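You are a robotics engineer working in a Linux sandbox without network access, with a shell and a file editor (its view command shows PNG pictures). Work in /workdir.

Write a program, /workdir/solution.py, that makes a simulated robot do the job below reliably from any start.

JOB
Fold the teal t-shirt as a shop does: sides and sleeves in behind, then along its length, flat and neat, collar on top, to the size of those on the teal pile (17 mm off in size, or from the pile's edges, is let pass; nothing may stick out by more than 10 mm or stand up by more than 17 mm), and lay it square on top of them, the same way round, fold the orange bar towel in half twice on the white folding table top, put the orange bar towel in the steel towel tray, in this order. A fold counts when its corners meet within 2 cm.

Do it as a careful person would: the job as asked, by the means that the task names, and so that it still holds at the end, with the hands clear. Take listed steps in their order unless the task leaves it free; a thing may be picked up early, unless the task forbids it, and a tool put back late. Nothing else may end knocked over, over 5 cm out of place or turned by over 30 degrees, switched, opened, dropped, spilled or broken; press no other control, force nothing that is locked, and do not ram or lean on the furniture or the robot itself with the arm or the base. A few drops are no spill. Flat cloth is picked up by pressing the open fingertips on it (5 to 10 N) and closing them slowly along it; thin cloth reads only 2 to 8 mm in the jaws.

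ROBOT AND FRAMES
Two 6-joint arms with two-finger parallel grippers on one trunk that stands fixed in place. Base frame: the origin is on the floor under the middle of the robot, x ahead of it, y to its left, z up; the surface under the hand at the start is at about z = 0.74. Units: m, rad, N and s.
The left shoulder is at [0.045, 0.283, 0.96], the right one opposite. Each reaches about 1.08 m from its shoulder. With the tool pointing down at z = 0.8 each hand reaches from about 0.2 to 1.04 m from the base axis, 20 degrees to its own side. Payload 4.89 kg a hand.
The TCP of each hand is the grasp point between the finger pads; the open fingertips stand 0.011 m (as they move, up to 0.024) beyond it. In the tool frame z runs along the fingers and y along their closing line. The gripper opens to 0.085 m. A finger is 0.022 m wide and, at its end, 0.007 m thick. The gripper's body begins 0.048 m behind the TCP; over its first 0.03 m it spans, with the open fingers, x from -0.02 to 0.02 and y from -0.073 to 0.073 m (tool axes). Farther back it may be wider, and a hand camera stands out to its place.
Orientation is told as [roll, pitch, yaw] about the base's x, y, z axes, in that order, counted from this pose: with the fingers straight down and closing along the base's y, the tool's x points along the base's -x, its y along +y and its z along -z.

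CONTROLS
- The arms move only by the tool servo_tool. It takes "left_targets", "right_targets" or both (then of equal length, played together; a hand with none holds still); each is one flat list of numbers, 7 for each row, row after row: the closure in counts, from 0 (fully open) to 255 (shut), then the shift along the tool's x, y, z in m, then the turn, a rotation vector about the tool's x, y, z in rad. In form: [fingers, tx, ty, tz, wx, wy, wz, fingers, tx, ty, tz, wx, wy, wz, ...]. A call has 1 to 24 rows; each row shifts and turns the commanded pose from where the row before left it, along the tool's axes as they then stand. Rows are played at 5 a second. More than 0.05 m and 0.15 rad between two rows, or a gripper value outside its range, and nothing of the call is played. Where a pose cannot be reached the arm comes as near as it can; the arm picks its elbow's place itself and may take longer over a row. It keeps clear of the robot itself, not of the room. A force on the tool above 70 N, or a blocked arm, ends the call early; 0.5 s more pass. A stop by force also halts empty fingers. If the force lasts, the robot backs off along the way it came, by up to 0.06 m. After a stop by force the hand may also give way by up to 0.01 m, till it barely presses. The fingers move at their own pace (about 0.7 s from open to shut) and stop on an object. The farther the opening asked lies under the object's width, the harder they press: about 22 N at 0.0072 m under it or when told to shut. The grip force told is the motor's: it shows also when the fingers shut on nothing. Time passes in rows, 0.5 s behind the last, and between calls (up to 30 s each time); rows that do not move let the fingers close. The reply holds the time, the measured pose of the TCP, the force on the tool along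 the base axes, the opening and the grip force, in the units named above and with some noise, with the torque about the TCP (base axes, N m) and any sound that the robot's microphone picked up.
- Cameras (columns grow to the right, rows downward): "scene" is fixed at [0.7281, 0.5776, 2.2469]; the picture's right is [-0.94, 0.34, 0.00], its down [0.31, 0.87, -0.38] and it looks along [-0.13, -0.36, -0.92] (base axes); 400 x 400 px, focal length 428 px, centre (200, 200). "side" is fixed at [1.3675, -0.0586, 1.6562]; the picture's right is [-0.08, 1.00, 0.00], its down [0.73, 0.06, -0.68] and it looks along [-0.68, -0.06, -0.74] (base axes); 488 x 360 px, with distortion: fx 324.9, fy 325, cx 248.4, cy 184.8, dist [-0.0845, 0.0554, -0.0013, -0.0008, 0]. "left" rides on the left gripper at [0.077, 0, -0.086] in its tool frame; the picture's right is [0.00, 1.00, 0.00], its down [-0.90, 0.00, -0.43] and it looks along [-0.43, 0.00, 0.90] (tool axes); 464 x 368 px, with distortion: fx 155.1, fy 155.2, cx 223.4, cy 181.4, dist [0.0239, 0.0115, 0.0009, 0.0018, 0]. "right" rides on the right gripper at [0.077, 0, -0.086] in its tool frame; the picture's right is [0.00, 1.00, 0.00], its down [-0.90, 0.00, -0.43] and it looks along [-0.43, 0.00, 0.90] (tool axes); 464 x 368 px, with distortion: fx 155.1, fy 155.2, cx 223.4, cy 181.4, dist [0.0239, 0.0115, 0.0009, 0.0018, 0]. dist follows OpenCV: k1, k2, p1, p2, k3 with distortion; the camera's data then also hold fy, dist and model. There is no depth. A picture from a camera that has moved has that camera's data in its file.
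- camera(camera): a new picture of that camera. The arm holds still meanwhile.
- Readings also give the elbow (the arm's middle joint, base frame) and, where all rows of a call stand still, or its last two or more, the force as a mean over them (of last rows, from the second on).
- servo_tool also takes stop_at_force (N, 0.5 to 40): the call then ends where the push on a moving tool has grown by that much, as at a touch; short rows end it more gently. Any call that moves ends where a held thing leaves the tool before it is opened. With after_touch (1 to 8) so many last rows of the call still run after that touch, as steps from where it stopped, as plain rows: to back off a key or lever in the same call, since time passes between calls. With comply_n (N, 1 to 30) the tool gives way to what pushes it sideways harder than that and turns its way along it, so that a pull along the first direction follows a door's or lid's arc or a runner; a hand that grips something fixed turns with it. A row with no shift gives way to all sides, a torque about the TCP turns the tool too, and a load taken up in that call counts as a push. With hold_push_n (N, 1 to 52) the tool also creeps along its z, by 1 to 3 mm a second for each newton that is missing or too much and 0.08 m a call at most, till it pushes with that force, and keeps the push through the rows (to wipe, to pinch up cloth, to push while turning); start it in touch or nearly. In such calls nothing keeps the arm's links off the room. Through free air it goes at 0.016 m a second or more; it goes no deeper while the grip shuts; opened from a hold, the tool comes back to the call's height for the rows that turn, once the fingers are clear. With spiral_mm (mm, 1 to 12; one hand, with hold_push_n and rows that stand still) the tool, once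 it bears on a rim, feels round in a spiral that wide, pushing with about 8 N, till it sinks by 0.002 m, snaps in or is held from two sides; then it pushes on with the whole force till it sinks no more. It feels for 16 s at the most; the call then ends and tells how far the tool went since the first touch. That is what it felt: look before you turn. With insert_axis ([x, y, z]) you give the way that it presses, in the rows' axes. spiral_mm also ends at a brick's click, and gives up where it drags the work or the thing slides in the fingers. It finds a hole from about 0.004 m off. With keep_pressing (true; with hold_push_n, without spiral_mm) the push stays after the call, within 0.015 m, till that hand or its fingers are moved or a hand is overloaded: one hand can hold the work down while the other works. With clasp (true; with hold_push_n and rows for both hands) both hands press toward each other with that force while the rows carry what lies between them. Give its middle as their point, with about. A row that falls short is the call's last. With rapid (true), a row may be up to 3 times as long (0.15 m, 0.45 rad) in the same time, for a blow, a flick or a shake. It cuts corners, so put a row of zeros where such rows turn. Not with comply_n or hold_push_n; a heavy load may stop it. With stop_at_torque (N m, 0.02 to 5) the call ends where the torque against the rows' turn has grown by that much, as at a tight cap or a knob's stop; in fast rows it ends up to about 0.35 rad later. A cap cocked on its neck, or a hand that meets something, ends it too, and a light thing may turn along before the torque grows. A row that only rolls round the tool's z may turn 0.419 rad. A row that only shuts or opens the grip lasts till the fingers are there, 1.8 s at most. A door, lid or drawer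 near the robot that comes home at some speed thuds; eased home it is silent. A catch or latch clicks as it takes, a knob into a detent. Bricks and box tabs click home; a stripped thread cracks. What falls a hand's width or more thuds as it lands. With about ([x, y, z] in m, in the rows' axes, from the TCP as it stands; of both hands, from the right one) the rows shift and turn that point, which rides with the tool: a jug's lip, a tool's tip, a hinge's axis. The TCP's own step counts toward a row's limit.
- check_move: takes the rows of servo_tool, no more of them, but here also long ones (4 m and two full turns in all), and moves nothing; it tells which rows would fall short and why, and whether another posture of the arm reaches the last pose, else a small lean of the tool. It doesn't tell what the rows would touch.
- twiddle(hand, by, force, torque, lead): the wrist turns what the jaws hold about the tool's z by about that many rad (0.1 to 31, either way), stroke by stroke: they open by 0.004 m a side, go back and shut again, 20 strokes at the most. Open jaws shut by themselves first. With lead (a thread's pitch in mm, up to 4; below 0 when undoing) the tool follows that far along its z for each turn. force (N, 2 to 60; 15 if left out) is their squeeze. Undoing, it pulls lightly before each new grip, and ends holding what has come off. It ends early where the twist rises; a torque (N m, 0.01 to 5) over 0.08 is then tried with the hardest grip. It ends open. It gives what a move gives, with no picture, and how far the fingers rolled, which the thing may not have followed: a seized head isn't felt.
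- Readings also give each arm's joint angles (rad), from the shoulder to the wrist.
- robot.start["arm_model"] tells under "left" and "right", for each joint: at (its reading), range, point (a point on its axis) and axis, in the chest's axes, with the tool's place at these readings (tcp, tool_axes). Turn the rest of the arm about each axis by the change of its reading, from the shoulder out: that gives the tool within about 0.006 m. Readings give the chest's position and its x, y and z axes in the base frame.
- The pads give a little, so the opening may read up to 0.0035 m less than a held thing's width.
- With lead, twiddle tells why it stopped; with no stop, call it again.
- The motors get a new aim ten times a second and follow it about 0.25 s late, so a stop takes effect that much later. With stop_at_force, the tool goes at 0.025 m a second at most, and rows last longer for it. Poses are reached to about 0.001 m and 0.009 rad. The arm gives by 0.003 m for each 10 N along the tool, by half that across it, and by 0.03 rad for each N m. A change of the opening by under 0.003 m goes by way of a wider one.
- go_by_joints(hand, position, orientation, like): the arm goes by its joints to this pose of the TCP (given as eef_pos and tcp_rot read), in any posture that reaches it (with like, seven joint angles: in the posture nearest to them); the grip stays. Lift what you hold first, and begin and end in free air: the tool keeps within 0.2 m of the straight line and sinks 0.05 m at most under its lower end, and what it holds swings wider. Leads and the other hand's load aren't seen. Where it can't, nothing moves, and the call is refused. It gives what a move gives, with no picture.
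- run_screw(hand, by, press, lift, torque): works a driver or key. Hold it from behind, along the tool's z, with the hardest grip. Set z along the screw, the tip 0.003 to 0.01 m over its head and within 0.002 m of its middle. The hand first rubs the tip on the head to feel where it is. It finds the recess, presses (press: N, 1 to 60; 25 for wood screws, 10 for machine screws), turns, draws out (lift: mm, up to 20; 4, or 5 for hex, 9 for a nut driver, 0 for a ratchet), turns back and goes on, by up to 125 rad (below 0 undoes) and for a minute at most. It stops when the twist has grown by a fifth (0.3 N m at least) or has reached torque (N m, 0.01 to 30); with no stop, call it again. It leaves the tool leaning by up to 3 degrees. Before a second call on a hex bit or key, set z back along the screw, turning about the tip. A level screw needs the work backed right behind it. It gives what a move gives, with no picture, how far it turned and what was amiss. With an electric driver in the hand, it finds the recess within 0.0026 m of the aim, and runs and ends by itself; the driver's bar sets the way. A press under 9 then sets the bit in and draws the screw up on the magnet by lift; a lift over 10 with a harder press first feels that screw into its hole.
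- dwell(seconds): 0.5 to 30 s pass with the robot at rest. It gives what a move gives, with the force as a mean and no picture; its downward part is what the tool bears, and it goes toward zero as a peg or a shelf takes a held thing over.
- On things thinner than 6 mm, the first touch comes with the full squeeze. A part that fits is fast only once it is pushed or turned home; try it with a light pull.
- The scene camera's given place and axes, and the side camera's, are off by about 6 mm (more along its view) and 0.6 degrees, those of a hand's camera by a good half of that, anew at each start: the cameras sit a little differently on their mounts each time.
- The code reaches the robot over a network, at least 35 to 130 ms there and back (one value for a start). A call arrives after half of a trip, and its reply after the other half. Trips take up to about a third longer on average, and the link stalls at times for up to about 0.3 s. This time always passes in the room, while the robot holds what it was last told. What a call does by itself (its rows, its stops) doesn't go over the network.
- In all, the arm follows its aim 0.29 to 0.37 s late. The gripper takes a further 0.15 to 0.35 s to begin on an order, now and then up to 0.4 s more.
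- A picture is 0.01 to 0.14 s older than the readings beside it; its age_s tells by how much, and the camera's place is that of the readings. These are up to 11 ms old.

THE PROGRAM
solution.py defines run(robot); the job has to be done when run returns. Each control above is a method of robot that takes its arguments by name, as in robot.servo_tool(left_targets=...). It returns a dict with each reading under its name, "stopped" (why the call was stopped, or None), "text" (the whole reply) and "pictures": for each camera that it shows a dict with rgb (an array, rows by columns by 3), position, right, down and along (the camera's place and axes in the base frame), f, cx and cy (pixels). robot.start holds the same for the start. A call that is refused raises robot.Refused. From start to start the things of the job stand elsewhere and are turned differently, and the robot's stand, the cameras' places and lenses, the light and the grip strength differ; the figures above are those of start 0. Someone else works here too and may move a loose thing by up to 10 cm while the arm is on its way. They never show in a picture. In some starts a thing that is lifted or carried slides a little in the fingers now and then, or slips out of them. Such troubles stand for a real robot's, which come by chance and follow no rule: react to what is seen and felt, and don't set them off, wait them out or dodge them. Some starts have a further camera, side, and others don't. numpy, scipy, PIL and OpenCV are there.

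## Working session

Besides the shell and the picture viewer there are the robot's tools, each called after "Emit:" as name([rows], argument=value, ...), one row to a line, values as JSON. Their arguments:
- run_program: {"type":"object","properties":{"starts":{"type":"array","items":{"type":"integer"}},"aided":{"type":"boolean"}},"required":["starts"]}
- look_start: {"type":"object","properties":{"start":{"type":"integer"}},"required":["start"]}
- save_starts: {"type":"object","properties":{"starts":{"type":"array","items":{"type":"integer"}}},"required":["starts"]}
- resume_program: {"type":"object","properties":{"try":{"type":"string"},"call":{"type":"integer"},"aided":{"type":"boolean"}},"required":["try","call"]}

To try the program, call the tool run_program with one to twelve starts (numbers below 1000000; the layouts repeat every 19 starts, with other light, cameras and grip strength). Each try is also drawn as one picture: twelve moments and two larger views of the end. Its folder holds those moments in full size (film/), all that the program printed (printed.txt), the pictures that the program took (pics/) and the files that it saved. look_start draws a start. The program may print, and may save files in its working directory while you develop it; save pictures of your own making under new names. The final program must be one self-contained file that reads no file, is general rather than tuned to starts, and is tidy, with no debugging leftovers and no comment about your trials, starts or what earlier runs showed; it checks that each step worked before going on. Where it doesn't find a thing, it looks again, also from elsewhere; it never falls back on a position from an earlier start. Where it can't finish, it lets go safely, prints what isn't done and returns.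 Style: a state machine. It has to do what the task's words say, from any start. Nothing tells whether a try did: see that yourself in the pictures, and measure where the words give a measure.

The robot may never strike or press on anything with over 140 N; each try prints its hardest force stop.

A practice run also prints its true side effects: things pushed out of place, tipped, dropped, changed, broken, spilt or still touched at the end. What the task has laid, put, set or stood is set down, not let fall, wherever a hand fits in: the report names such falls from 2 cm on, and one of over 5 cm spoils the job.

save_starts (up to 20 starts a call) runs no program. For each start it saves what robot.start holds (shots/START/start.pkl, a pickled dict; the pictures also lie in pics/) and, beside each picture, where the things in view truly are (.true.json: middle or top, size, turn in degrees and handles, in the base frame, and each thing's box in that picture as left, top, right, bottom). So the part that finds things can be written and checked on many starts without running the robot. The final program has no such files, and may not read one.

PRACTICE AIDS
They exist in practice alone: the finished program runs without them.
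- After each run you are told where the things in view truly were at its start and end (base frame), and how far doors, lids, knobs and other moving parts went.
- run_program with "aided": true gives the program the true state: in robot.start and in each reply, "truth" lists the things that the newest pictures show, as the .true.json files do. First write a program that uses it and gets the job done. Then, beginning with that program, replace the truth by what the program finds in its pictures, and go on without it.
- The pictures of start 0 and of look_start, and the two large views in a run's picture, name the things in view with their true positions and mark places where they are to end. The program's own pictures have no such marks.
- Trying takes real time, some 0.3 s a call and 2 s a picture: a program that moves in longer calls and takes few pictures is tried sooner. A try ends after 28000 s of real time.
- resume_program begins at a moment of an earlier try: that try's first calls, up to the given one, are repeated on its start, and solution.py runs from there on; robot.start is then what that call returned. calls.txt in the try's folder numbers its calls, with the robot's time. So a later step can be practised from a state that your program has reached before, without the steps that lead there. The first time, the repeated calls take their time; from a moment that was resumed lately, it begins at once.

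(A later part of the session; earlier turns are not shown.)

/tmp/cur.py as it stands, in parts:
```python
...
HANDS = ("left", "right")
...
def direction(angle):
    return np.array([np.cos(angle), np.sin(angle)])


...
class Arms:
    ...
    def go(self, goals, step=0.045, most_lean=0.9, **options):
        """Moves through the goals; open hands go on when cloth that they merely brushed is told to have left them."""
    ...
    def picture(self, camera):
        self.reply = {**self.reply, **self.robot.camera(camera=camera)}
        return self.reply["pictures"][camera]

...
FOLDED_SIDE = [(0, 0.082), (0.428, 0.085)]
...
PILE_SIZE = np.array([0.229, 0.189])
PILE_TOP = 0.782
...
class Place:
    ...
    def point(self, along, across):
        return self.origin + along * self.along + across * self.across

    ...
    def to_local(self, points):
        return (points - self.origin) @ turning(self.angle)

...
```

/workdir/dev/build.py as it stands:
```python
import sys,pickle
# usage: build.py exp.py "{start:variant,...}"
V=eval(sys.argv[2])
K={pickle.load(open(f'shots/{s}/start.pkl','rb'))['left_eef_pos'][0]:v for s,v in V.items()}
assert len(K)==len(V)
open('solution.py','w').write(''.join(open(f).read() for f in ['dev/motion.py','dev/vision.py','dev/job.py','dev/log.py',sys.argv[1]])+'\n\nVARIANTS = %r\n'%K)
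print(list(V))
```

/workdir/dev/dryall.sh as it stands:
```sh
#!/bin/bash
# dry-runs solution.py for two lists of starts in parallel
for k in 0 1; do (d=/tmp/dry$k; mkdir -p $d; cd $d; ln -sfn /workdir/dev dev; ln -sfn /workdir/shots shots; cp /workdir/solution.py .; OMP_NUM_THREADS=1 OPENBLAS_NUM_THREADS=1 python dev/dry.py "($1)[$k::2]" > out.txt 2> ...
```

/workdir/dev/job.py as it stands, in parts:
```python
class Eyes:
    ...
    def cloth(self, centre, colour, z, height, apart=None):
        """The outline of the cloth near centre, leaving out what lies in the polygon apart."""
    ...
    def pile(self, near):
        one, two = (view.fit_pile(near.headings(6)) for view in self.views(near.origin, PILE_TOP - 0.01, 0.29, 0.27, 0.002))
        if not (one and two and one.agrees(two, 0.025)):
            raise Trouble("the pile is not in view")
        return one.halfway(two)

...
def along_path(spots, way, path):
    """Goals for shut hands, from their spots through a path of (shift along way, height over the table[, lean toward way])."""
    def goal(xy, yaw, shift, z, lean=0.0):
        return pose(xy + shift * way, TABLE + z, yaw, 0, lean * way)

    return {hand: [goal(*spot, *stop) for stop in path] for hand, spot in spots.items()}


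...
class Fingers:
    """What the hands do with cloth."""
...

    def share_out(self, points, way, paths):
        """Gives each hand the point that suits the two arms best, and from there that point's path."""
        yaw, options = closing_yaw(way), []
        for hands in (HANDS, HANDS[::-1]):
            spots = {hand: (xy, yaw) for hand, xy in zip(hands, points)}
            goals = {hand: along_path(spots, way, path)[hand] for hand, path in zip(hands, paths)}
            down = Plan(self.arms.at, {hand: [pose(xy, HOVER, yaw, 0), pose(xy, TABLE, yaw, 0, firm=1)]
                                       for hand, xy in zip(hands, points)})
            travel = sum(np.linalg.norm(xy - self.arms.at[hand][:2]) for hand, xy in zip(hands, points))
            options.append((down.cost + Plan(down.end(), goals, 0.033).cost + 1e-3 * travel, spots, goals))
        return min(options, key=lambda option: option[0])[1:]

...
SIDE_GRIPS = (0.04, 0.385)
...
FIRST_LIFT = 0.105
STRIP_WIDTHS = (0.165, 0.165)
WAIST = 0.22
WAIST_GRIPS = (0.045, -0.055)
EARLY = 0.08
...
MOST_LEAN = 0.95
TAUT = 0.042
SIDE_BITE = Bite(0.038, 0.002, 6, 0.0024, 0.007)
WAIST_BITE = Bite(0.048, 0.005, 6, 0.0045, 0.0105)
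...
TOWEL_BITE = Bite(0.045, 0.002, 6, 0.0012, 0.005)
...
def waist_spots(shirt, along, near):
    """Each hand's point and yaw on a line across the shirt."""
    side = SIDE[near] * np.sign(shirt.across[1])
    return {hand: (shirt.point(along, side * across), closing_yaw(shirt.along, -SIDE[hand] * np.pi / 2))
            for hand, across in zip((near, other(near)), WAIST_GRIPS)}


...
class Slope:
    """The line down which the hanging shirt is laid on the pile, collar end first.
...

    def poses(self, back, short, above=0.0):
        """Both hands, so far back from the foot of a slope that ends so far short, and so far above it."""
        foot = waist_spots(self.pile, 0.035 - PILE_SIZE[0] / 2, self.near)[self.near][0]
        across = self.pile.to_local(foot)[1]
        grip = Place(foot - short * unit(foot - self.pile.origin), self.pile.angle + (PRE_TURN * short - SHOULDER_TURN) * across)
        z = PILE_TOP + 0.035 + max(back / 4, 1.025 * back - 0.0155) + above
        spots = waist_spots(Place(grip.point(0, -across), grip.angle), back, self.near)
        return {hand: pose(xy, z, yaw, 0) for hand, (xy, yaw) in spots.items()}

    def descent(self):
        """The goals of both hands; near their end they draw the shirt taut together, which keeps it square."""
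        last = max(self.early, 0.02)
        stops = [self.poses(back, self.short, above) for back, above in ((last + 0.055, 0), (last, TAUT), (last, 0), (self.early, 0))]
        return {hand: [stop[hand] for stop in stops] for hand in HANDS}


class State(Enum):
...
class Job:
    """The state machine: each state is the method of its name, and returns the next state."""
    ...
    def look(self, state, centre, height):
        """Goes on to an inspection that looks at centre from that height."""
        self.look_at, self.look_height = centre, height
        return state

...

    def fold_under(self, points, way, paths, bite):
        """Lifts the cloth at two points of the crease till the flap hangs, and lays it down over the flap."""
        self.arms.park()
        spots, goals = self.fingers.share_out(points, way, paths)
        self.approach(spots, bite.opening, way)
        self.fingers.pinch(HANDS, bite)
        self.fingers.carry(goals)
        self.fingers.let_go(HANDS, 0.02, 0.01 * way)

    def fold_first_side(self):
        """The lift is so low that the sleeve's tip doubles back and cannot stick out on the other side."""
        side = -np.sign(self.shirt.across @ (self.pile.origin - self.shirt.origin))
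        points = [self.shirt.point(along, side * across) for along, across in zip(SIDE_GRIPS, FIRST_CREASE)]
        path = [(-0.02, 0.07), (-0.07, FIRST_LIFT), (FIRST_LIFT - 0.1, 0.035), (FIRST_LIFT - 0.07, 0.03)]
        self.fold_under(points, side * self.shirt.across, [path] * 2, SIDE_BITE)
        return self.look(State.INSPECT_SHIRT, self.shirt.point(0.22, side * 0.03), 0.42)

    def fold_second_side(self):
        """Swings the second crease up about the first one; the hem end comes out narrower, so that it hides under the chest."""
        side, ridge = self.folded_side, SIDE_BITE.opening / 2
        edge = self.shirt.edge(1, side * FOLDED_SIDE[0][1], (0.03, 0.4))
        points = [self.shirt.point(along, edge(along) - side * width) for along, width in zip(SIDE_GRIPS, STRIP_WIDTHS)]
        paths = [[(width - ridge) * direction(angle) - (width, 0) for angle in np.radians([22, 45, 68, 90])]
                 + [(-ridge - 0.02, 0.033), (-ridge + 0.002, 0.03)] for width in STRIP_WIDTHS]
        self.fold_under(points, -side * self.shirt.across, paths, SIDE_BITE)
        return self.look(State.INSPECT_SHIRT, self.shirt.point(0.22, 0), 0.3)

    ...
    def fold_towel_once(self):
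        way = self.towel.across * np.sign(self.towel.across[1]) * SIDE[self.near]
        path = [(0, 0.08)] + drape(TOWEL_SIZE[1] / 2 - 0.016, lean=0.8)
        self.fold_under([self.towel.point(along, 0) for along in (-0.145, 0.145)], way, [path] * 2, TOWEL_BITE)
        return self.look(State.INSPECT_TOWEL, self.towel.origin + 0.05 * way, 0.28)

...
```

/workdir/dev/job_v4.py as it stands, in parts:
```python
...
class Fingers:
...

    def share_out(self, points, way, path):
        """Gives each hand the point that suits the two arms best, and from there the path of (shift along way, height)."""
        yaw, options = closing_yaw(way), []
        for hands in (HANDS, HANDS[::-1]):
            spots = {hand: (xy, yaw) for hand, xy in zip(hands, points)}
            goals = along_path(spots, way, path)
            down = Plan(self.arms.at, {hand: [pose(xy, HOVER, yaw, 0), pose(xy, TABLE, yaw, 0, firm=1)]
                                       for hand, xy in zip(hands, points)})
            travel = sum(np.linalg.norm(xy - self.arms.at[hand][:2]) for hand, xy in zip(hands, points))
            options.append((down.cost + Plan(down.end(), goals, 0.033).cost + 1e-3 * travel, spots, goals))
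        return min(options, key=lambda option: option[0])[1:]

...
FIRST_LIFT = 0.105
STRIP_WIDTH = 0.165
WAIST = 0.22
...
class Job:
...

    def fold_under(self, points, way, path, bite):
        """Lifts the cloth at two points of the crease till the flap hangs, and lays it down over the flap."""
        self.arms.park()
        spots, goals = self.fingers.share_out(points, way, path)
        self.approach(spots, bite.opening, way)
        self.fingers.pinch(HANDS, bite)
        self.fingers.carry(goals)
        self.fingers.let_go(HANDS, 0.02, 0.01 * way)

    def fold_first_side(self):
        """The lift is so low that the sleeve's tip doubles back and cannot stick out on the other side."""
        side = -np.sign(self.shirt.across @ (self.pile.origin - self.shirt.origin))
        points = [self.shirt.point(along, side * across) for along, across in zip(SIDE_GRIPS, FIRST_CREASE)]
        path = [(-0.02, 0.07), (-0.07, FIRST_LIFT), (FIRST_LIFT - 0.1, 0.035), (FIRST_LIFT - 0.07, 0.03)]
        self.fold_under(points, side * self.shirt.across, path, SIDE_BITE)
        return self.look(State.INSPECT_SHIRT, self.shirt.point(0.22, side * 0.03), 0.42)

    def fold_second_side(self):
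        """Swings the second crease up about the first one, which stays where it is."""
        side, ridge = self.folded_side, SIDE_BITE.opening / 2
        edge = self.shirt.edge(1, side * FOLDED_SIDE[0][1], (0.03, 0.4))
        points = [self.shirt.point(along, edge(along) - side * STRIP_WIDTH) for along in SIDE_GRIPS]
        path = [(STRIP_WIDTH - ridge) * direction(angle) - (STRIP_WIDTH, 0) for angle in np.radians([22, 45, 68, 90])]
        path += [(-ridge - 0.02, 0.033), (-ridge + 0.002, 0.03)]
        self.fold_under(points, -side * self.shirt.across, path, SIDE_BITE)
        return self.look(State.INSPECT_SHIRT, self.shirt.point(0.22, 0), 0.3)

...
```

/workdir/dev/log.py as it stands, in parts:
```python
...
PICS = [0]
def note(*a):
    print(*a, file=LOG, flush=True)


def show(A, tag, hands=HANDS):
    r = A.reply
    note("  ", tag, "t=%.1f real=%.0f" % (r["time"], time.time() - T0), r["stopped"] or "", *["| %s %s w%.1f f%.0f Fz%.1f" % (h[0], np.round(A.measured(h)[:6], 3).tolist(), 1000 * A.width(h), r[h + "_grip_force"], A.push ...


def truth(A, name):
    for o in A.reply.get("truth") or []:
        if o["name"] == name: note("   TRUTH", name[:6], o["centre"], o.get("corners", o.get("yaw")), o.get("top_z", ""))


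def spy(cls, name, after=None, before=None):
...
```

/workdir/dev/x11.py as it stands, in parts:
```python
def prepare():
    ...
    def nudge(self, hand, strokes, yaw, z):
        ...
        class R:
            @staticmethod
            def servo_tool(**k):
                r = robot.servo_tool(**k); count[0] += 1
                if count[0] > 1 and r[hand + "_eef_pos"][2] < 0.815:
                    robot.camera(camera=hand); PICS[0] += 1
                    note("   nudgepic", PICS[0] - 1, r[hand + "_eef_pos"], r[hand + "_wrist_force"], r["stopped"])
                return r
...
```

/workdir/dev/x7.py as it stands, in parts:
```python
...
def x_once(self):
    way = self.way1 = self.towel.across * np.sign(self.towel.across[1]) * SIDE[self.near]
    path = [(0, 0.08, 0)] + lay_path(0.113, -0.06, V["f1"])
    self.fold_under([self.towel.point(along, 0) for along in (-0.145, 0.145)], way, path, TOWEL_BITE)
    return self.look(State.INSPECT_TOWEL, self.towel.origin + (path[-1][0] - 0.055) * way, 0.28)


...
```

```bash
cd /workdir; python - <<'E'
s=open('dev/job.py').read()
def rep(a,b):
    global s
    assert s.count(a)==1,(a,s.count(a)); s=s.replace(a,b)
rep('def share_out(self, points, way, paths):\n        """Gives each hand the point that suits the two arms best, and from there that point\'s path."""','def share_out(self, points, way, path):\n        """Gives each hand the point that suits the two arms best, and from there the path of (shift along way, height)."""')
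rep('goals = {hand: along_path(spots, way, path)[hand] for hand, path in zip(hands, paths)}','goals = along_path(spots, way, path)')
rep('STRIP_WIDTHS = (0.165, 0.165)','STRIP_WIDTH = 0.165')
rep('def fold_under(self, points, way, paths, bite)','def fold_under(self, points, way, path, bite)')
rep('share_out(points, way, paths)','share_out(points, way, path)')
rep('[path] * 2, SIDE_BITE','path, SIDE_BITE'); rep('[path] * 2, TOWEL_BITE','path, TOWEL_BITE')
i=s.index('        """Swings the second crease'); j=s.index('        return self.look(State.INSPECT_SHIRT, self.shirt.point(0.22, 0), 0.3)')
s=s[:i]+'''        """Swings the second crease up about the first one, which stays where it is."""
        side, ridge = self.folded_side, SIDE_BITE.opening / 2
        edge = self.shirt.edge(1, side * FOLDED_SIDE[0][1], (0.03, 0.4))
        points = [self.shirt.point(along, edge(along) - side * STRIP_WIDTH) for along in SIDE_GRIPS]
        path = [(STRIP_WIDTH - ridge) * direction(angle) - (STRIP_WIDTH, 0) for angle in np.radians([22, 45, 68, 90])]
        path += [(-ridge - 0.02, 0.033), (-ridge + 0.002, 0.03)]
        self.fold_under(points, -side * self.shirt.across, path, SIDE_BITE)
'''+s[j:]
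rep('''        foot = waist_spots(self.pile, 0.035 - PILE_SIZE[0] / 2, self.near)[self.near][0]''','''        foot = waist_spots(self.pile, FOOT, self.near)[self.near][0]''')
rep('''    def poses(self, back, short, above=0.0):
        """Both hands, so far back from the foot of a slope that ends so far short, and so far above it."""''','''    def poses(self, back, short, height=None):
        """Both hands, so far back from the foot of a slope that ends so far short; on the slope, or so high over the pile."""''')
rep('''        z = PILE_TOP + 0.035 + max(back / 4, 1.025 * back - 0.0155) + above
''','''        z = PILE_TOP + (height or self.height(back))
''')
rep('''    def poses(self, back''','''    @staticmethod
    def height(back):
        return 0.035 + max(back / 4, 1.025 * back - 0.0155)

    def poses(self, back''')
i=s.index('    def descent(self):'); j=s.index('        return {hand: [stop[hand] for stop in stops]')
s=s[:i]+'''    def descent(self):
        """The goals of both hands: they trail the shirt's two ends over the pile's edge, so that these meet, and draw it taut."""
        last, hang = max(self.early, 0.02), WAIST - WAIST_BITE.opening / 2
        path = [(back, hang - sag) for back, sag in TRAIL]
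        path += [(last + 0.055, None), (last, self.height(last) + TAUT), (last, None), (self.early, None)]
        stops = [self.poses(back, self.short, height) for back, height in path]
'''+s[j:]
rep('TAUT = 0.042\n','FOOT = -0.085\nTRAIL = [(0.255, -0.04), (0.245, 0.016), (0.155, 0.028)]\nTAUT = 0.042\n')
rep('WAIST = 0.22\n','WAIST = 0.213\n')
open('dev/job.py','w').write(s)
E
cat > dev/x12.py <<'E'


TRAILS = {"0": [], "A": [(0.235, -0.04), (0.215, 0.012), (0.16, 0.024)], "B": [(0.255, -0.04), (0.245, 0.016), (0.155, 0.028)],
          "C": [(0.275, -0.04), (0.265, 0.03), (0.155, 0.042)]}


def prepare():
    plain = Fingers.carry

    def shots(self, tag):
        self.arms.picture("left"); self.arms.picture("right")
        note("   LAYPICS", tag, PICS[0] - 2, PICS[0] - 1)
        truth(self.arms, "teal t-shirt"); truth(self.arms, "folded teal t-shirt")

    real_descent = Slope.descent

    def descent(self):
        fingers, order = JOB[0].fingers, V.get("order", "BB")
        for k, name in enumerate(order):
            globals()["TRAIL"] = TRAILS[name]
            goals = real_descent(self)
            fingers.arms.go({h: goals[h][:-2] for h in HANDS}, 0.025, MOST_LEAN + 0.05)
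            shots(fingers, name + " taut")
            if k == len(order) - 1:
                return {h: goals[h][-2:] for h in HANDS}
            fingers.arms.go({h: goals[h][-2:-1] for h in HANDS}, 0.025, MOST_LEAN + 0.05)
            shots(fingers, name + " low")
            up = [self.poses(b, self.short, z) for b, z in ((0.14, 0.19), (0.225, 0.26), (0.225, 0.255), (0.225, 0.25))]
            fingers.arms.go({h: [u[h] for u in up] for h in HANDS}, 0.033, MOST_LEAN + 0.05)
            show(fingers.arms, "up")
    Slope.descent = descent
    JOB = [None]
    spy(Job, "aim_at_pile", lambda s, o: JOB.__setitem__(0, s))

    def inspect_stack(self):
        self.stack = self.pile.to_local(self.eyes.cloth(self.pile.origin, "teal", PILE_TOP + 0.012, 0.284))
        truth(self.arms, "folded teal t-shirt")
        return State.DONE if self.patted else State.PAT_STACK
    Job.inspect_stack = inspect_stack
E
cat > /tmp/var.txt <<'E'
{20:dict(order="B0ACB",WAIST=0.212),23:dict(order="AC0BB",WAIST=0.218,FOOT=-0.081),26:dict(order="C0BAC",WAIST=0.212),27:dict(order="BA0CA",WAIST=0.212),
24:dict(order="CB0AB",WAIST=0.206,FOOT=-0.089),31:dict(order="B0CAB",WAIST=0.212),36:dict(order="A0BCC",WAIST=0.218,FOOT=-0.081),30:dict(order="BC0AB",WAIST=0.218,FOOT=-0.081),
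34:dict(order="CA0BA",WAIST=0.206,FOOT=-0.089),22:dict(order="AB0CB",WAIST=0.212),32:dict(order="B0ACB",WAIST=0.212),19:dict(order="C0ABC",WAIST=0.212)}
E
python dev/build.py dev/x12.py "$(cat /tmp/var.txt)"; time bash dev/dryall.sh "[20,23,26,27,24,31,36,30,34,22,32,19]"; tail -40 /tmp/dry0/log.txt | cut -c1-150
```

```text
[20, 23, 26, 27, 24, 31, 36, 30, 34, 22, 32, 19]
Not done: the shirt is not folded and on the pile; the towel is not folded twice; the towel is not in the tray
START 20 calls 69 sim 218 cpu 5
Not done: the shirt is not folded and on the pile; the towel is not folded twice; the towel is not in the tray
START 26 calls 69 sim 218 cpu 5
Not done: the shirt is not folded and on the pile; the towel is not folded twice; the towel is not in the tray
START 24 calls 69 sim 220 cpu 5
Not done: the shirt is not folded and on the pile; the towel is not folded twice; the towel is not in the tray
START 36 calls 71 sim 233 cpu 6
Not done: the shirt is not folded and on the pile; the towel is not folded twice; the towel is not in the tray
START 34 calls 75 sim 239 cpu 6
Not done: the shirt is not folded and on the pile; the towel is not folded twice; the towel is not in the tray
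START 32 calls 73 sim 228 cpu 6
Not done: the shirt is not folded and on the pile; the towel is not folded twice; the towel is not in the tray
START 23 calls 69 sim 222 cpu 5
Not done: the shirt is not folded and on the pile; the towel is not folded twice; the towel is not in the tray
START 27 calls 75 sim 236 cpu 6
Not done: the shirt is not folded and on the pile; the towel is not folded twice; the towel is not in the tray
START 31 calls 69 sim 222 cpu 5
Not done: the shirt is not folded and on the pile; the towel is not folded twice; the towel is not in the tray
START 30 calls 70 sim 224 cpu 6
Not done: the shirt is not folded and on the pile; the towel is not folded twice; the towel is not in the tray
START 22 calls 75 sim 239 cpu 6
Not done: the shirt is not folded and on the pile; the towel is not folded twice; the towel is not in the tray
START 19 calls 73 sim 226 cpu 6
   gathered t=64.4 real=31  | l [0.876, 0.166, 0.742, 0.089, -0.0, -0.0] w16.0 f22 Fz0.0 | r [0.532, 0.135, 0.742, 0.089, -0.0, -0.0] w16.0 f22 Fz0.0
   shut t=65.1 real=31  | l [0.876, 0.166, 0.742, 0.089, -0.0, -0.0] w4.8 f22 Fz0.0 | r [0.532, 0.135, 0.742, 0.089, -0.0, -0.0] w4.8 f22 Fz0.0
   carried t=68.6 real=31  | l [0.877, 0.149, 0.77, 0.089, -0.038, 0.019] w4.8 f22 Fz0.0 | r [0.533, 0.118, 0.77, 0.089, -0.0, -0.0] w4.8 f22 Fz0.0
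INSPECT_SHIRT t=70.8
   pics 229 230
   fit [0.922  0.0903] 185.1 err 0.0007 0.0006 extent [ 0.    -0.086] [0.447 0.086]
LIFT_STRIP t=82.8
   pile [0.76  0.492] -180.0
   shift 0.0013 hoverpics 233
   gathered t=102.7 real=32  | l [0.707, 0.116, 0.745, -1.482, -0.008, 0.091] w16.0 f22 Fz0.0 | r [0.716, 0.017, 0.745, 1.66, 0.008, -0.091] w16.0 f22
   shut t=103.4 real=32  | l [0.707, 0.116, 0.745, -1.482, -0.008, 0.091] w4.8 f22 Fz0.0 | r [0.716, 0.017, 0.745, 1.66, 0.008, -0.091] w4.8 f22 Fz0.0
   carried t=106.1 real=32  | l [0.557, 0.103, 1.03, -1.482, -0.008, 0.091] w4.8 f22 Fz0.0 | r [0.566, 0.003, 1.03, 1.66, 0.008, -0.091] w4.8 f22 Fz0.
LAY_SHIRT t=106.1
   slope early 0.08 short 0.04
   carried t=109.2 real=32  | l [0.588, 0.52, 1.032, -1.577, 0.003, -0.045] w4.8 f22 Fz0.0 | r [0.588, 0.42, 1.032, 1.565, -0.298, -0.43] w4.8 f22 Fz0
   overpics [0.7559 0.491 ] -179.4 235
   LAYPICS B taut 236 237
   LAYPICS B low 238 239
   up t=119.4 real=33  | l [0.588, 0.52, 1.032, -1.577, -0.0, -0.0] w4.8 f22 Fz0.0 | r [0.588, 0.42, 1.032, 1.565, -0.284, -0.438] w4.8 f22 Fz0.0
   LAYPICS 0 taut 240 241
   LAYPICS 0 low 242 243
   up t=127.9 real=33  | l [0.588, 0.52, 1.032, -1.577, -0.0, -0.0] w4.8 f22 Fz0.0 | r [0.588, 0.42, 1.032, 1.565, -0.284, -0.438] w4.8 f22 Fz0.0
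   LAYPICS A taut 244 245
   LAYPICS A low 246 247
   up t=137.8 real=33  | l [0.588, 0.52, 1.032, -1.577, -0.0, -0.0] w4.8 f22 Fz0.0 | r [0.588, 0.42, 1.032, 1.565, -0.284, -0.438] w4.8 f22 Fz0.0
   LAYPICS C taut 248 249
   LAYPICS C low 250 251
   up t=147.9 real=33  | l [0.588, 0.52, 1.032, -1.577, -0.0, -0.0] w4.8 f22 Fz0.0 | r [0.588, 0.42, 1.032, 1.565, -0.284, -0.438] w4.8 f22 Fz0.0
   LAYPICS B taut 252 253
   carried t=154.3 real=33  | l [0.733, 0.519, 0.884, -1.577, -0.0, -0.0] w4.8 f22 Fz0.0 | r [0.733, 0.419, 0.884, 1.565, -0.484, -0.66] w4.8 f22 Fz0.
   carried t=161.5 real=33  | l [0.849, 0.537, 0.817, -1.55, -0.0, -0.0] w4.8 f22 Fz0.0
INSPECT_STACK t=163.7
   pics 254 255
   stack [-0.115 -0.095] [0.112 0.097]
PAT_STACK t=174.9
   patted t=216.9 real=33  | l [0.684, 0.523, 0.854, 0.0, -0.0, -0.0] w85.0 f22 Fz0.0
INSPECT_STACK t=216.9
   pics 256 257
   stack [-0.115 -0.095] [0.112 0.097]
END {'shirt': 'the shirt is not folded and on the pile', 'folds': 'the towel is not folded twice', 'tray': 'the towel is not in the tray'} t=228.4 rea
real	0m35.175s
user	1m4.307s
sys	0m3.091s
```

```bash
cd /workdir; python - <<'E'
s=open('dev/x12.py').read()
s=s.replace('''            fingers.arms.go({h: goals[h][:-2] for h in HANDS}, 0.025, MOST_LEAN + 0.05)
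''','''            first = 0
            if k in (1, 2) and TRAIL:
                first = 3
                fingers.arms.go({h: goals[h][:3] for h in HANDS}, 0.025, MOST_LEAN + 0.05)
                shots(fingers, name + " trail")
            fingers.arms.go({h: goals[h][first:-2] for h in HANDS}, 0.025, MOST_LEAN + 0.05)
''')
open('dev/x12.py','w').write(s)
E
python dev/build.py dev/x12.py "$(cat /tmp/var.txt)"; bash dev/dryall.sh "[20,23,22,32]"
```

```text
[20, 23, 26, 27, 24, 31, 36, 30, 34, 22, 32, 19]
Not done: the shirt is not folded and on the pile; the towel is not folded twice; the towel is not in the tray
START 20 calls 70 sim 219 cpu 6
Not done: the shirt is not folded and on the pile; the towel is not folded twice; the towel is not in the tray
START 22 calls 76 sim 241 cpu 6
Not done: the shirt is not folded and on the pile; the towel is not folded twice; the towel is not in the tray
START 23 calls 70 sim 224 cpu 5
Not done: the shirt is not folded and on the pile; the towel is not folded twice; the towel is not in the tray
START 32 calls 74 sim 232 cpu 6
```

Emit:
run_program(starts=[20,23,26,27,24,31,36,30,34,22,32,19], aided=true)

```text
start 20: the program ran to its end; ended at 266 s after 119 calls; force stops 0; side effects: none; picture: runs/026_start20/film.png
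truly, at the start (base frame, m): teal t-shirt middle [0.661, -0.05, 0.742]; orange bar towel middle [0.619, 0.413, 0.741]; white folding table top top [0.73, -0.05, 0.74], turned -90.0 degrees; towel tray top [0.885, -0.49, 0.744], turned 56.0 degrees; folded teal t-shirt middle [0.581, -0.372, 0.771], turned -100.0 degrees; folded teal t-shirt middle [0.577, -0.384, 0.75], turned -103.0 degrees
truly, at the end (base frame, m): teal t-shirt middle [0.565, -0.366, 0.792]; orange bar towel middle [0.619, 0.413, 0.741]; white folding table top top [0.73, -0.05, 0.74], turned -90.0 degrees; towel tray top [0.885, -0.49, 0.744], turned 56.0 degrees; folded teal t-shirt middle [0.581, -0.372, 0.771], turned -100.0 degrees; folded teal t-shirt middle [0.577, -0.384, 0.75], turned -103.0 degrees
Not done: the shirt is not folded and on the pile; the towel is not folded twice; the towel is not in the tray

start 23: the program ran to its end; ended at 255 s after 113 calls; force stops 0; side effects: none; picture: runs/026_start23/film.png
truly, at the start (base frame, m): teal t-shirt middle [0.639, 0.1, 0.742]; orange bar towel middle [0.689, -0.357, 0.741]; white folding table top top [0.57, 0.1, 0.74], turned 90.0 degrees; towel tray top [0.428, 0.576, 0.744], turned 92.0 degrees; folded teal t-shirt middle [0.697, 0.438, 0.771], turned 79.0 degrees; folded teal t-shirt middle [0.7, 0.449, 0.75], turned 76.0 degrees
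truly, at the end (base frame, m): teal t-shirt middle [0.707, 0.431, 0.792]; orange bar towel middle [0.689, -0.357, 0.741]; white folding table top top [0.57, 0.1, 0.74], turned 90.0 degrees; towel tray top [0.428, 0.576, 0.744], turned 92.0 degrees; steel towel tray middle [0.428, 0.576, 0.75], turned 92.0 degrees; folded teal t-shirt middle [0.697, 0.438, 0.771], turned 79.0 degrees; folded teal t-shirt middle [0.7, 0.449, 0.75], turned 76.0 degrees
Not done: the shirt is not folded and on the pile; the towel is not folded twice; the towel is not in the tray

start 26: the program ran to its end; ended at 261 s after 119 calls; force stops 0; side effects: none; picture: runs/026_start26/film.png
truly, at the start (base frame, m): teal t-shirt middle [0.661, -0.05, 0.742]; orange bar towel middle [0.634, 0.403, 0.741]; white folding table top top [0.73, -0.05, 0.74], turned -90.0 degrees; towel tray top [0.846, -0.523, 0.744], turned 116.0 degrees; folded teal t-shirt middle [0.549, -0.399, 0.771], turned -81.0 degrees; folded teal t-shirt middle [0.551, -0.402, 0.75], turned -84.0 degrees
truly, at the end (base frame, m): teal t-shirt middle [0.539, -0.397, 0.791]; orange bar towel middle [0.634, 0.403, 0.741]; white folding table top top [0.73, -0.05, 0.74], turned -90.0 degrees; towel tray top [0.846, -0.523, 0.744], turned 116.0 degrees; folded teal t-shirt middle [0.549, -0.399, 0.771], turned -81.0 degrees; folded teal t-shirt middle [0.551, -0.402, 0.75], turned -84.0 degrees
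Not done: the shirt is not folded and on the pile; the towel is not folded twice; the towel is not in the tray

start 27: the program ran to its end; ended at 265 s after 118 calls; force stops 0; side effects: none; picture: runs/026_start27/film.png
truly, at the start (base frame, m): teal t-shirt middle [0.639, 0.0, 0.742]; orange bar towel middle [0.68, -0.456, 0.741]; white folding table top top [0.57, 0.0, 0.74], turned 90.0 degrees; towel tray top [0.426, 0.453, 0.744], turned -144.0 degrees
truly, at the end (base frame, m): teal t-shirt middle [0.767, 0.381, 0.792]; orange bar towel middle [0.68, -0.456, 0.741]; white folding table top top [0.57, 0.0, 0.74], turned 90.0 degrees; towel tray top [0.426, 0.453, 0.744], turned -144.0 degrees; steel towel tray middle [0.426, 0.453, 0.75], turned -144.0 degrees; folded teal t-shirt middle [0.738, 0.384, 0.771], turned 106.0 degrees; folded teal t-shirt middle [0.736, 0.386, 0.75], turned 103.0 degrees
Not done: the shirt is not folded and on the pile; the towel is not folded twice; the towel is not in the tray

start 24: the program ran to its end; ended at 258 s after 115 calls; force stops 0; side effects: none; picture: runs/026_start24/film.png
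truly, at the start (base frame, m): teal t-shirt middle [0.661, -0.05, 0.742]; orange bar towel middle [0.595, 0.401, 0.741]; white folding table top top [0.73, -0.05, 0.74], turned -90.0 degrees; towel tray top [0.915, -0.502, 0.744], turned -8.0 degrees; folded teal t-shirt middle [0.569, -0.418, 0.771], turned -104.0 degrees; folded teal t-shirt middle [0.565, -0.428, 0.75], turned -106.0 degrees
truly, at the end (base frame, m): teal t-shirt middle [0.558, -0.414, 0.792]; orange bar towel middle [0.595, 0.401, 0.741]; white folding table top top [0.73, -0.05, 0.74], turned -90.0 degrees; towel tray top [0.915, -0.502, 0.744], turned -8.0 degrees; folded teal t-shirt middle [0.569, -0.418, 0.771], turned -104.0 degrees; folded teal t-shirt middle [0.565, -0.428, 0.75], turned -106.0 degrees
Not done: the shirt is not folded and on the pile; the towel is not folded twice; the towel is not in the tray

start 31: the program ran to its end; ended at 286 s after 122 calls; force stops 0; side effects: none; picture: runs/026_start31/film.png
truly, at the start (base frame, m): teal t-shirt middle [0.639, 0.049, 0.742]; orange bar towel middle [0.683, -0.429, 0.741]; white folding table top top [0.57, 0.05, 0.74], turned 90.0 degrees; towel tray top [0.419, 0.468, 0.744], turned 23.0 degrees; folded teal t-shirt middle [0.732, 0.397, 0.771], turned 88.0 degrees; folded teal t-shirt middle [0.733, 0.407, 0.75], turned 86.0 degrees; steel towel tray middle [0.419, 0.468, 0.75], turned 23.0 degrees
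truly, at the end (base frame, m): teal t-shirt middle [0.754, 0.391, 0.792]; orange bar towel middle [0.683, -0.429, 0.741]; white folding table top top [0.57, 0.05, 0.74], turned 90.0 degrees; towel tray top [0.419, 0.468, 0.744], turned 23.0 degrees; steel towel tray middle [0.419, 0.468, 0.75], turned 23.0 degrees; folded teal t-shirt middle [0.732, 0.397, 0.771], turned 88.0 degrees; folded teal t-shirt middle [0.733, 0.407, 0.75], turned 86.0 degrees
Not done: the shirt is not folded and on the pile; the towel is not folded twice; the towel is not in the tray

start 36: the program ran to its end; ended at 273 s after 118 calls; force stops 0; side effects: none; picture: runs/026_start36/film.png
truly, at the start (base frame, m): teal t-shirt middle [0.689, 0.0, 0.742]; orange bar towel middle [0.748, -0.466, 0.741]; white folding table top top [0.62, 0.0, 0.74], turned 90.0 degrees; towel tray top [0.506, 0.403, 0.744], turned -175.0 degrees; folded teal t-shirt middle [0.813, 0.322, 0.771], turned 91.0 degrees; steel towel tray middle [0.506, 0.403, 0.75], turned -175.0 degrees; folded teal t-shirt middle [0.814, 0.33, 0.75], turned 88.0 degrees
truly, at the end (base frame, m): teal t-shirt middle [0.833, 0.317, 0.792]; orange bar towel middle [0.748, -0.466, 0.741]; white folding table top top [0.62, 0.0, 0.74], turned 90.0 degrees; towel tray top [0.506, 0.403, 0.744], turned -175.0 degrees; steel towel tray middle [0.506, 0.403, 0.75], turned -175.0 degrees
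Not done: the shirt is not folded and on the pile; the towel is not folded twice; the towel is not in the tray

start 30: the program ran to its end; ended at 268 s after 120 calls; force stops 0; side effects: none; picture: runs/026_start30/film.png
truly, at the start (base frame, m): teal t-shirt middle [0.689, -0.05, 0.742]; orange bar towel middle [0.759, -0.492, 0.741]; white folding table top top [0.62, -0.05, 0.74], turned 90.0 degrees; towel tray top [0.499, 0.361, 0.744], turned -139.0 degrees; folded teal t-shirt middle [0.801, 0.272, 0.771], turned 87.0 degrees; steel towel tray middle [0.499, 0.361, 0.75], turned -139.0 degrees
truly, at the end (base frame, m): teal t-shirt middle [0.819, 0.269, 0.792]; orange bar towel middle [0.759, -0.492, 0.741]; white folding table top top [0.62, -0.05, 0.74], turned 90.0 degrees; towel tray top [0.499, 0.361, 0.744], turned -139.0 degrees; steel towel tray middle [0.499, 0.361, 0.75], turned -139.0 degrees
Not done: the shirt is not folded and on the pile; the towel is not folded twice; the towel is not in the tray

start 34: the program ran to its end; ended at 262 s after 117 calls; force stops 0; side effects: none; picture: runs/026_start34/film.png
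truly, at the start (base frame, m): teal t-shirt middle [0.689, 0.0, 0.742]; orange bar towel middle [0.737, -0.471, 0.741]; white folding table top top [0.62, 0.0, 0.74], turned 90.0 degrees; towel tray top [0.554, 0.438, 0.744], turned -81.0 degrees; folded teal t-shirt middle [0.817, 0.343, 0.771], turned 89.0 degrees; folded teal t-shirt middle [0.819, 0.353, 0.75], turned 86.0 degrees; steel towel tray middle [0.554, 0.438, 0.75], turned -81.0 degrees
truly, at the end (base frame, m): teal t-shirt middle [0.835, 0.336, 0.792]; orange bar towel middle [0.737, -0.471, 0.741]; white folding table top top [0.62, 0.0, 0.74], turned 90.0 degrees; towel tray top [0.554, 0.438, 0.744], turned -81.0 degrees; steel towel tray middle [0.554, 0.438, 0.75], turned -81.0 degrees
Not done: the shirt is not folded and on the pile; the towel is not folded twice; the towel is not in the tray

start 22: the program ran to its end; ended at 282 s after 122 calls; force stops 0; side effects: none; picture: runs/026_start22/film.png
truly, at the start (base frame, m): teal t-shirt middle [0.689, -0.001, 0.742]; orange bar towel middle [0.755, -0.452, 0.741]; white folding table top top [0.62, 0.0, 0.74], turned 90.0 degrees; towel tray top [0.516, 0.42, 0.744], turned 166.0 degrees; folded teal t-shirt middle [0.818, 0.381, 0.771], turned 91.0 degrees; steel towel tray middle [0.516, 0.42, 0.75], turned 166.0 degrees
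truly, at the end (base frame, m): teal t-shirt middle [0.827, 0.376, 0.792]; orange bar towel middle [0.755, -0.452, 0.741]; white folding table top top [0.62, 0.0, 0.74], turned 90.0 degrees; towel tray top [0.516, 0.42, 0.744], turned 166.0 degrees; steel towel tray middle [0.516, 0.42, 0.75], turned 166.0 degrees
Not done: the shirt is not folded and on the pile; the towel is not folded twice; the towel is not in the tray

start 32: the program ran to its end; ended at 279 s after 118 calls; force stops 0; side effects: none; picture: runs/026_start32/film.png
truly, at the start (base frame, m): teal t-shirt middle [0.689, 0.099, 0.742]; orange bar towel middle [0.769, -0.373, 0.741]; white folding table top top [0.62, 0.1, 0.74], turned 90.0 degrees; towel tray top [0.503, 0.538, 0.744], turned 88.0 degrees; folded teal t-shirt middle [0.76, 0.492, 0.771], turned 90.0 degrees
truly, at the end (base frame, m): teal t-shirt middle [0.769, 0.492, 0.792]; orange bar towel middle [0.769, -0.373, 0.741]; white folding table top top [0.62, 0.1, 0.74], turned 90.0 degrees; towel tray top [0.503, 0.538, 0.744], turned 88.0 degrees; steel towel tray middle [0.503, 0.538, 0.75], turned 88.0 degrees; folded teal t-shirt middle [0.76, 0.492, 0.771], turned 90.0 degrees; folded teal t-shirt middle [0.761, 0.501, 0.75], turned 87.0 degrees
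Not done: the shirt is not folded and on the pile; the towel is not folded twice; the towel is not in the tray

start 19: the program ran to its end; ended at 276 s after 122 calls; force stops 0; side effects: none; picture: runs/026_start19/film.png
truly, at the start (base frame, m): teal t-shirt middle [0.689, 0.049, 0.742]; orange bar towel middle [0.773, -0.39, 0.741]; white folding table top top [0.62, 0.05, 0.74], turned 90.0 degrees; towel tray top [0.432, 0.435, 0.744], turned -90.0 degrees; folded teal t-shirt middle [0.741, 0.411, 0.771], turned 119.0 degrees; folded teal t-shirt middle [0.738, 0.423, 0.75], turned 116.0 degrees; steel towel tray middle [0.432, 0.435, 0.75], turned -90.0 degrees
truly, at the end (base frame, m): teal t-shirt middle [0.753, 0.412, 0.792]; orange bar towel middle [0.773, -0.39, 0.741]; white folding table top top [0.62, 0.05, 0.74], turned 90.0 degrees; towel tray top [0.432, 0.435, 0.744], turned -90.0 degrees; steel towel tray middle [0.432, 0.435, 0.75], turned -90.0 degrees; folded teal t-shirt middle [0.741, 0.411, 0.771], turned 119.0 degrees; folded teal t-shirt middle [0.738, 0.423, 0.75], turned 116.0 degrees
Not done: the shirt is not folded and on the pile; the towel is not folded twice; the towel is not in the tray
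```

```bash
cd /workdir; S="20 23 26 27 24 31 36 30 34 22 32 19"; for s in $S; do f=runs/026_start$s/log.txt; echo "== $s $(head -1 $f) $(grep END $f | sed 's/.*}//') $(grep -c 'TROUBLE\|CUT' $f) $(grep slope $f)"; sed -n '/INSPECT_STACK/,$p' $f | grep -E "TRUTH teal|   stack" | sed 's/\[\[.*\]\]//' | tr '\n' ' '; echo; done; python dev/sk.py 026 "[20,23,26,27,24,31,36,30,34,22,32,19]" | cut -c1-190; python dev/vw.py 026 "[20,23,26,27,24,31,36,30,34,22,32,19]" INSPECT_STACK:0:0:0.0008,INSPECT_STACK:1:0:0.0008 6
```

```text
== 20 {'order': 'B0ACB', 'WAIST': 0.212}  t=266.2 real=5692 0    slope early 0.00 short 0.00
   TRUTH teal t [0.567, -0.367, 0.794]  0.817    stack [-0.119 -0.092] [0.109 0.101]    TRUTH teal t [0.565, -0.366, 0.792]  0.809    stack [-0.12  -0.094] [0.108 0.103] 
== 23 {'order': 'AC0BB', 'WAIST': 0.218, 'FOOT': -0.081}  t=254.8 real=5511 0    slope early 0.00 short 0.00
   TRUTH teal t [0.706, 0.431, 0.794]  0.818    stack [-0.119 -0.094] [0.117 0.099]    TRUTH teal t [0.707, 0.431, 0.792]  0.814    stack [-0.122 -0.094] [0.115 0.1  ] 
== 26 {'order': 'C0BAC', 'WAIST': 0.212}  t=261.2 real=5424 0    slope early 0.00 short 0.00
   TRUTH teal t [0.541, -0.396, 0.793]  0.818    stack [-0.115 -0.102] [0.116 0.113]    TRUTH teal t [0.539, -0.397, 0.791]  0.811    stack [-0.116 -0.102] [0.115 0.115] 
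== 27 {'order': 'BA0CA', 'WAIST': 0.212}  t=264.9 real=5836 0    slope early 0.02 short 0.00
   TRUTH teal t [0.763, 0.381, 0.794]  0.815    stack [-0.137 -0.094] [0.112 0.116]    TRUTH teal t [0.767, 0.381, 0.792]  0.812    stack [-0.132 -0.089] [0.107 0.12 ] 
== 24 {'order': 'CB0AB', 'WAIST': 0.206, 'FOOT': -0.089}  t=257.7 real=5800 0    slope early 0.00 short 0.00
   TRUTH teal t [0.56, -0.414, 0.794]  0.823    stack [-0.115 -0.102] [0.113 0.106]    TRUTH teal t [0.558, -0.414, 0.792]  0.808    stack [-0.119 -0.102] [0.112 0.107] 
== 31 {'order': 'B0CAB', 'WAIST': 0.212}  t=285.9 real=5933 0    slope early 0.00 short 0.00
   TRUTH teal t [0.752, 0.392, 0.794]  0.817    stack [-0.125 -0.089] [0.108 0.104]    TRUTH teal t [0.754, 0.391, 0.792]  0.811    stack [-0.125 -0.09 ] [0.103 0.105] 
== 36 {'order': 'A0BCC', 'WAIST': 0.218, 'FOOT': -0.081}  t=272.5 real=5838 0    slope early 0.00 short 0.00
   TRUTH teal t [0.831, 0.317, 0.794]  0.818    stack [-0.128 -0.092] [0.113 0.114]    TRUTH teal t [0.833, 0.317, 0.792]  0.813    stack [-0.129 -0.094] [0.109 0.115] 
== 30 {'order': 'BC0AB', 'WAIST': 0.218, 'FOOT': -0.081}  t=267.5 real=5741 0    slope early 0.00 short 0.00
   TRUTH teal t [0.816, 0.269, 0.794]  0.815    stack [-0.118 -0.095] [0.113 0.107]    TRUTH teal t [0.819, 0.269, 0.792]  0.809    stack [-0.122 -0.094] [0.111 0.107] 
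== 34 {'order': 'CA0BA', 'WAIST': 0.206, 'FOOT': -0.089}  t=261.8 real=5923 0    slope early 0.03 short 0.00
   TRUTH teal t [0.834, 0.336, 0.795]  0.825    stack [-0.128 -0.091] [0.119 0.109]    TRUTH teal t [0.835, 0.336, 0.792]  0.813    stack [-0.13 -0.09] [0.117 0.109] 
== 22 {'order': 'AB0CB', 'WAIST': 0.212}  t=281.5 real=5881 0    slope early 0.06 short 0.00
   TRUTH teal t [0.825, 0.376, 0.794]  0.827    stack [-0.117 -0.102] [0.12 0.11]    TRUTH teal t [0.827, 0.376, 0.792]  0.813    stack [-0.12  -0.102] [0.118 0.11 ] 
== 32 {'order': 'B0ACB', 'WAIST': 0.212}  t=279.1 real=5932 0    slope early 0.08 short 0.04
   TRUTH teal t [0.767, 0.492, 0.794]  0.822    stack [-0.117 -0.104] [0.124 0.101]    TRUTH teal t [0.769, 0.492, 0.792]  0.81    stack [-0.119 -0.104] [0.123 0.102] 
== 19 {'order': 'C0ABC', 'WAIST': 0.212}  t=276.4 real=5837 0    slope early 0.06 short 0.00
   TRUTH teal t [0.752, 0.411, 0.794]  0.822    stack [-0.121 -0.093] [0.12 0.11]    TRUTH teal t [0.753, 0.412, 0.792]  0.81    stack [-0.12 -0.09] [0.118 0.112] 
026   20 L 1 print x -0.3 y-18.0 cw -0.5 | collar -100   93 w 192 c  -3| fold  -81   81 w 162 c   0| len -121  105  225 0.00 0.00 0.809 {'order': 'B0ACB', 'WAIST': 0.212}
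026   23 L 4 print x -4.1 y-15.1 cw -2.3 | collar  -98   92 w 190 c  -3| fold  -85   79 w 164 c  -3| len -122  112  234 0.00 0.00 0.814 {'order': 'AC0BB', 'WAIST': 0.218, 'FOOT': -0.081}
026   26 L 7 print x  3.9 y-14.2 cw -3.4 | collar -111  101 w 212 c  -5| fold  -85   86 w 171 c   0| len -116  111  227 0.00 0.00 0.811 {'order': 'C0BAC', 'WAIST': 0.212}
026   27 L 8 print x -7.0 y-32.8 cw -6.0 | collar -118   85 w 202 c -17| fold  -86   87 w 173 c   0| len -131  103  235 0.02 0.00 0.812 {'order': 'BA0CA', 'WAIST': 0.212}
026   24 L 5 print x -0.4 y-14.0 cw -4.2 | collar -105   99 w 204 c  -3| fold  -82   82 w 164 c   0| len -118  110  228 0.00 0.00 0.808 {'order': 'CB0AB', 'WAIST': 0.206, 'FOOT': -0.089}
026   31 L12 print x -0.8 y-26.8 cw -5.1 | collar -104   87 w 191 c  -8| fold  -83   83 w 166 c   0| len -125  100  225 0.00 0.00 0.811 {'order': 'B0CAB', 'WAIST': 0.212}
026   36 L17 print x  3.0 y-29.9 cw -7.6 | collar -113   92 w 205 c -10| fold  -84   86 w 170 c   1| len -129  106  235 0.00 0.00 0.813 {'order': 'A0BCC', 'WAIST': 0.218, 'FOOT': -0.081}
026   30 L11 print x -2.4 y-24.8 cw -6.6 | collar -105   92 w 197 c  -7| fold  -83   83 w 166 c   0| len -124  108  232 0.00 0.00 0.809 {'order': 'BC0AB', 'WAIST': 0.218, 'FOOT': -0.081}
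026   34 L15 print x  1.1 y-15.8 cw -4.5 | collar -108   88 w 195 c -10| fold  -81   85 w 166 c   2| len -130  114  243 0.03 0.00 0.813 {'order': 'CA0BA', 'WAIST': 0.206, 'FOOT': -0.089}
026   22 L 3 print x  4.9 y-12.2 cw -0.8 | collar -109   99 w 208 c  -5| fold  -82   83 w 165 c   1| len -120  115  235 0.06 0.00 0.813 {'order': 'AB0CB', 'WAIST': 0.212}
026   32 L13 print x  4.7 y-10.3 cw -5.4 | collar -100  102 w 203 c   1| fold  -83   83 w 166 c  -0| len -119  120  239 0.08 0.04 0.81 {'order': 'B0ACB', 'WAIST': 0.212}
026   19 L 0 print x  1.5 y-13.4 cw -4.1 | collar -110   88 w 198 c -11| fold  -83   85 w 168 c   1| len -120  114  234 0.06 0.00 0.81 {'order': 'C0ABC', 'WAIST': 0.212}
```

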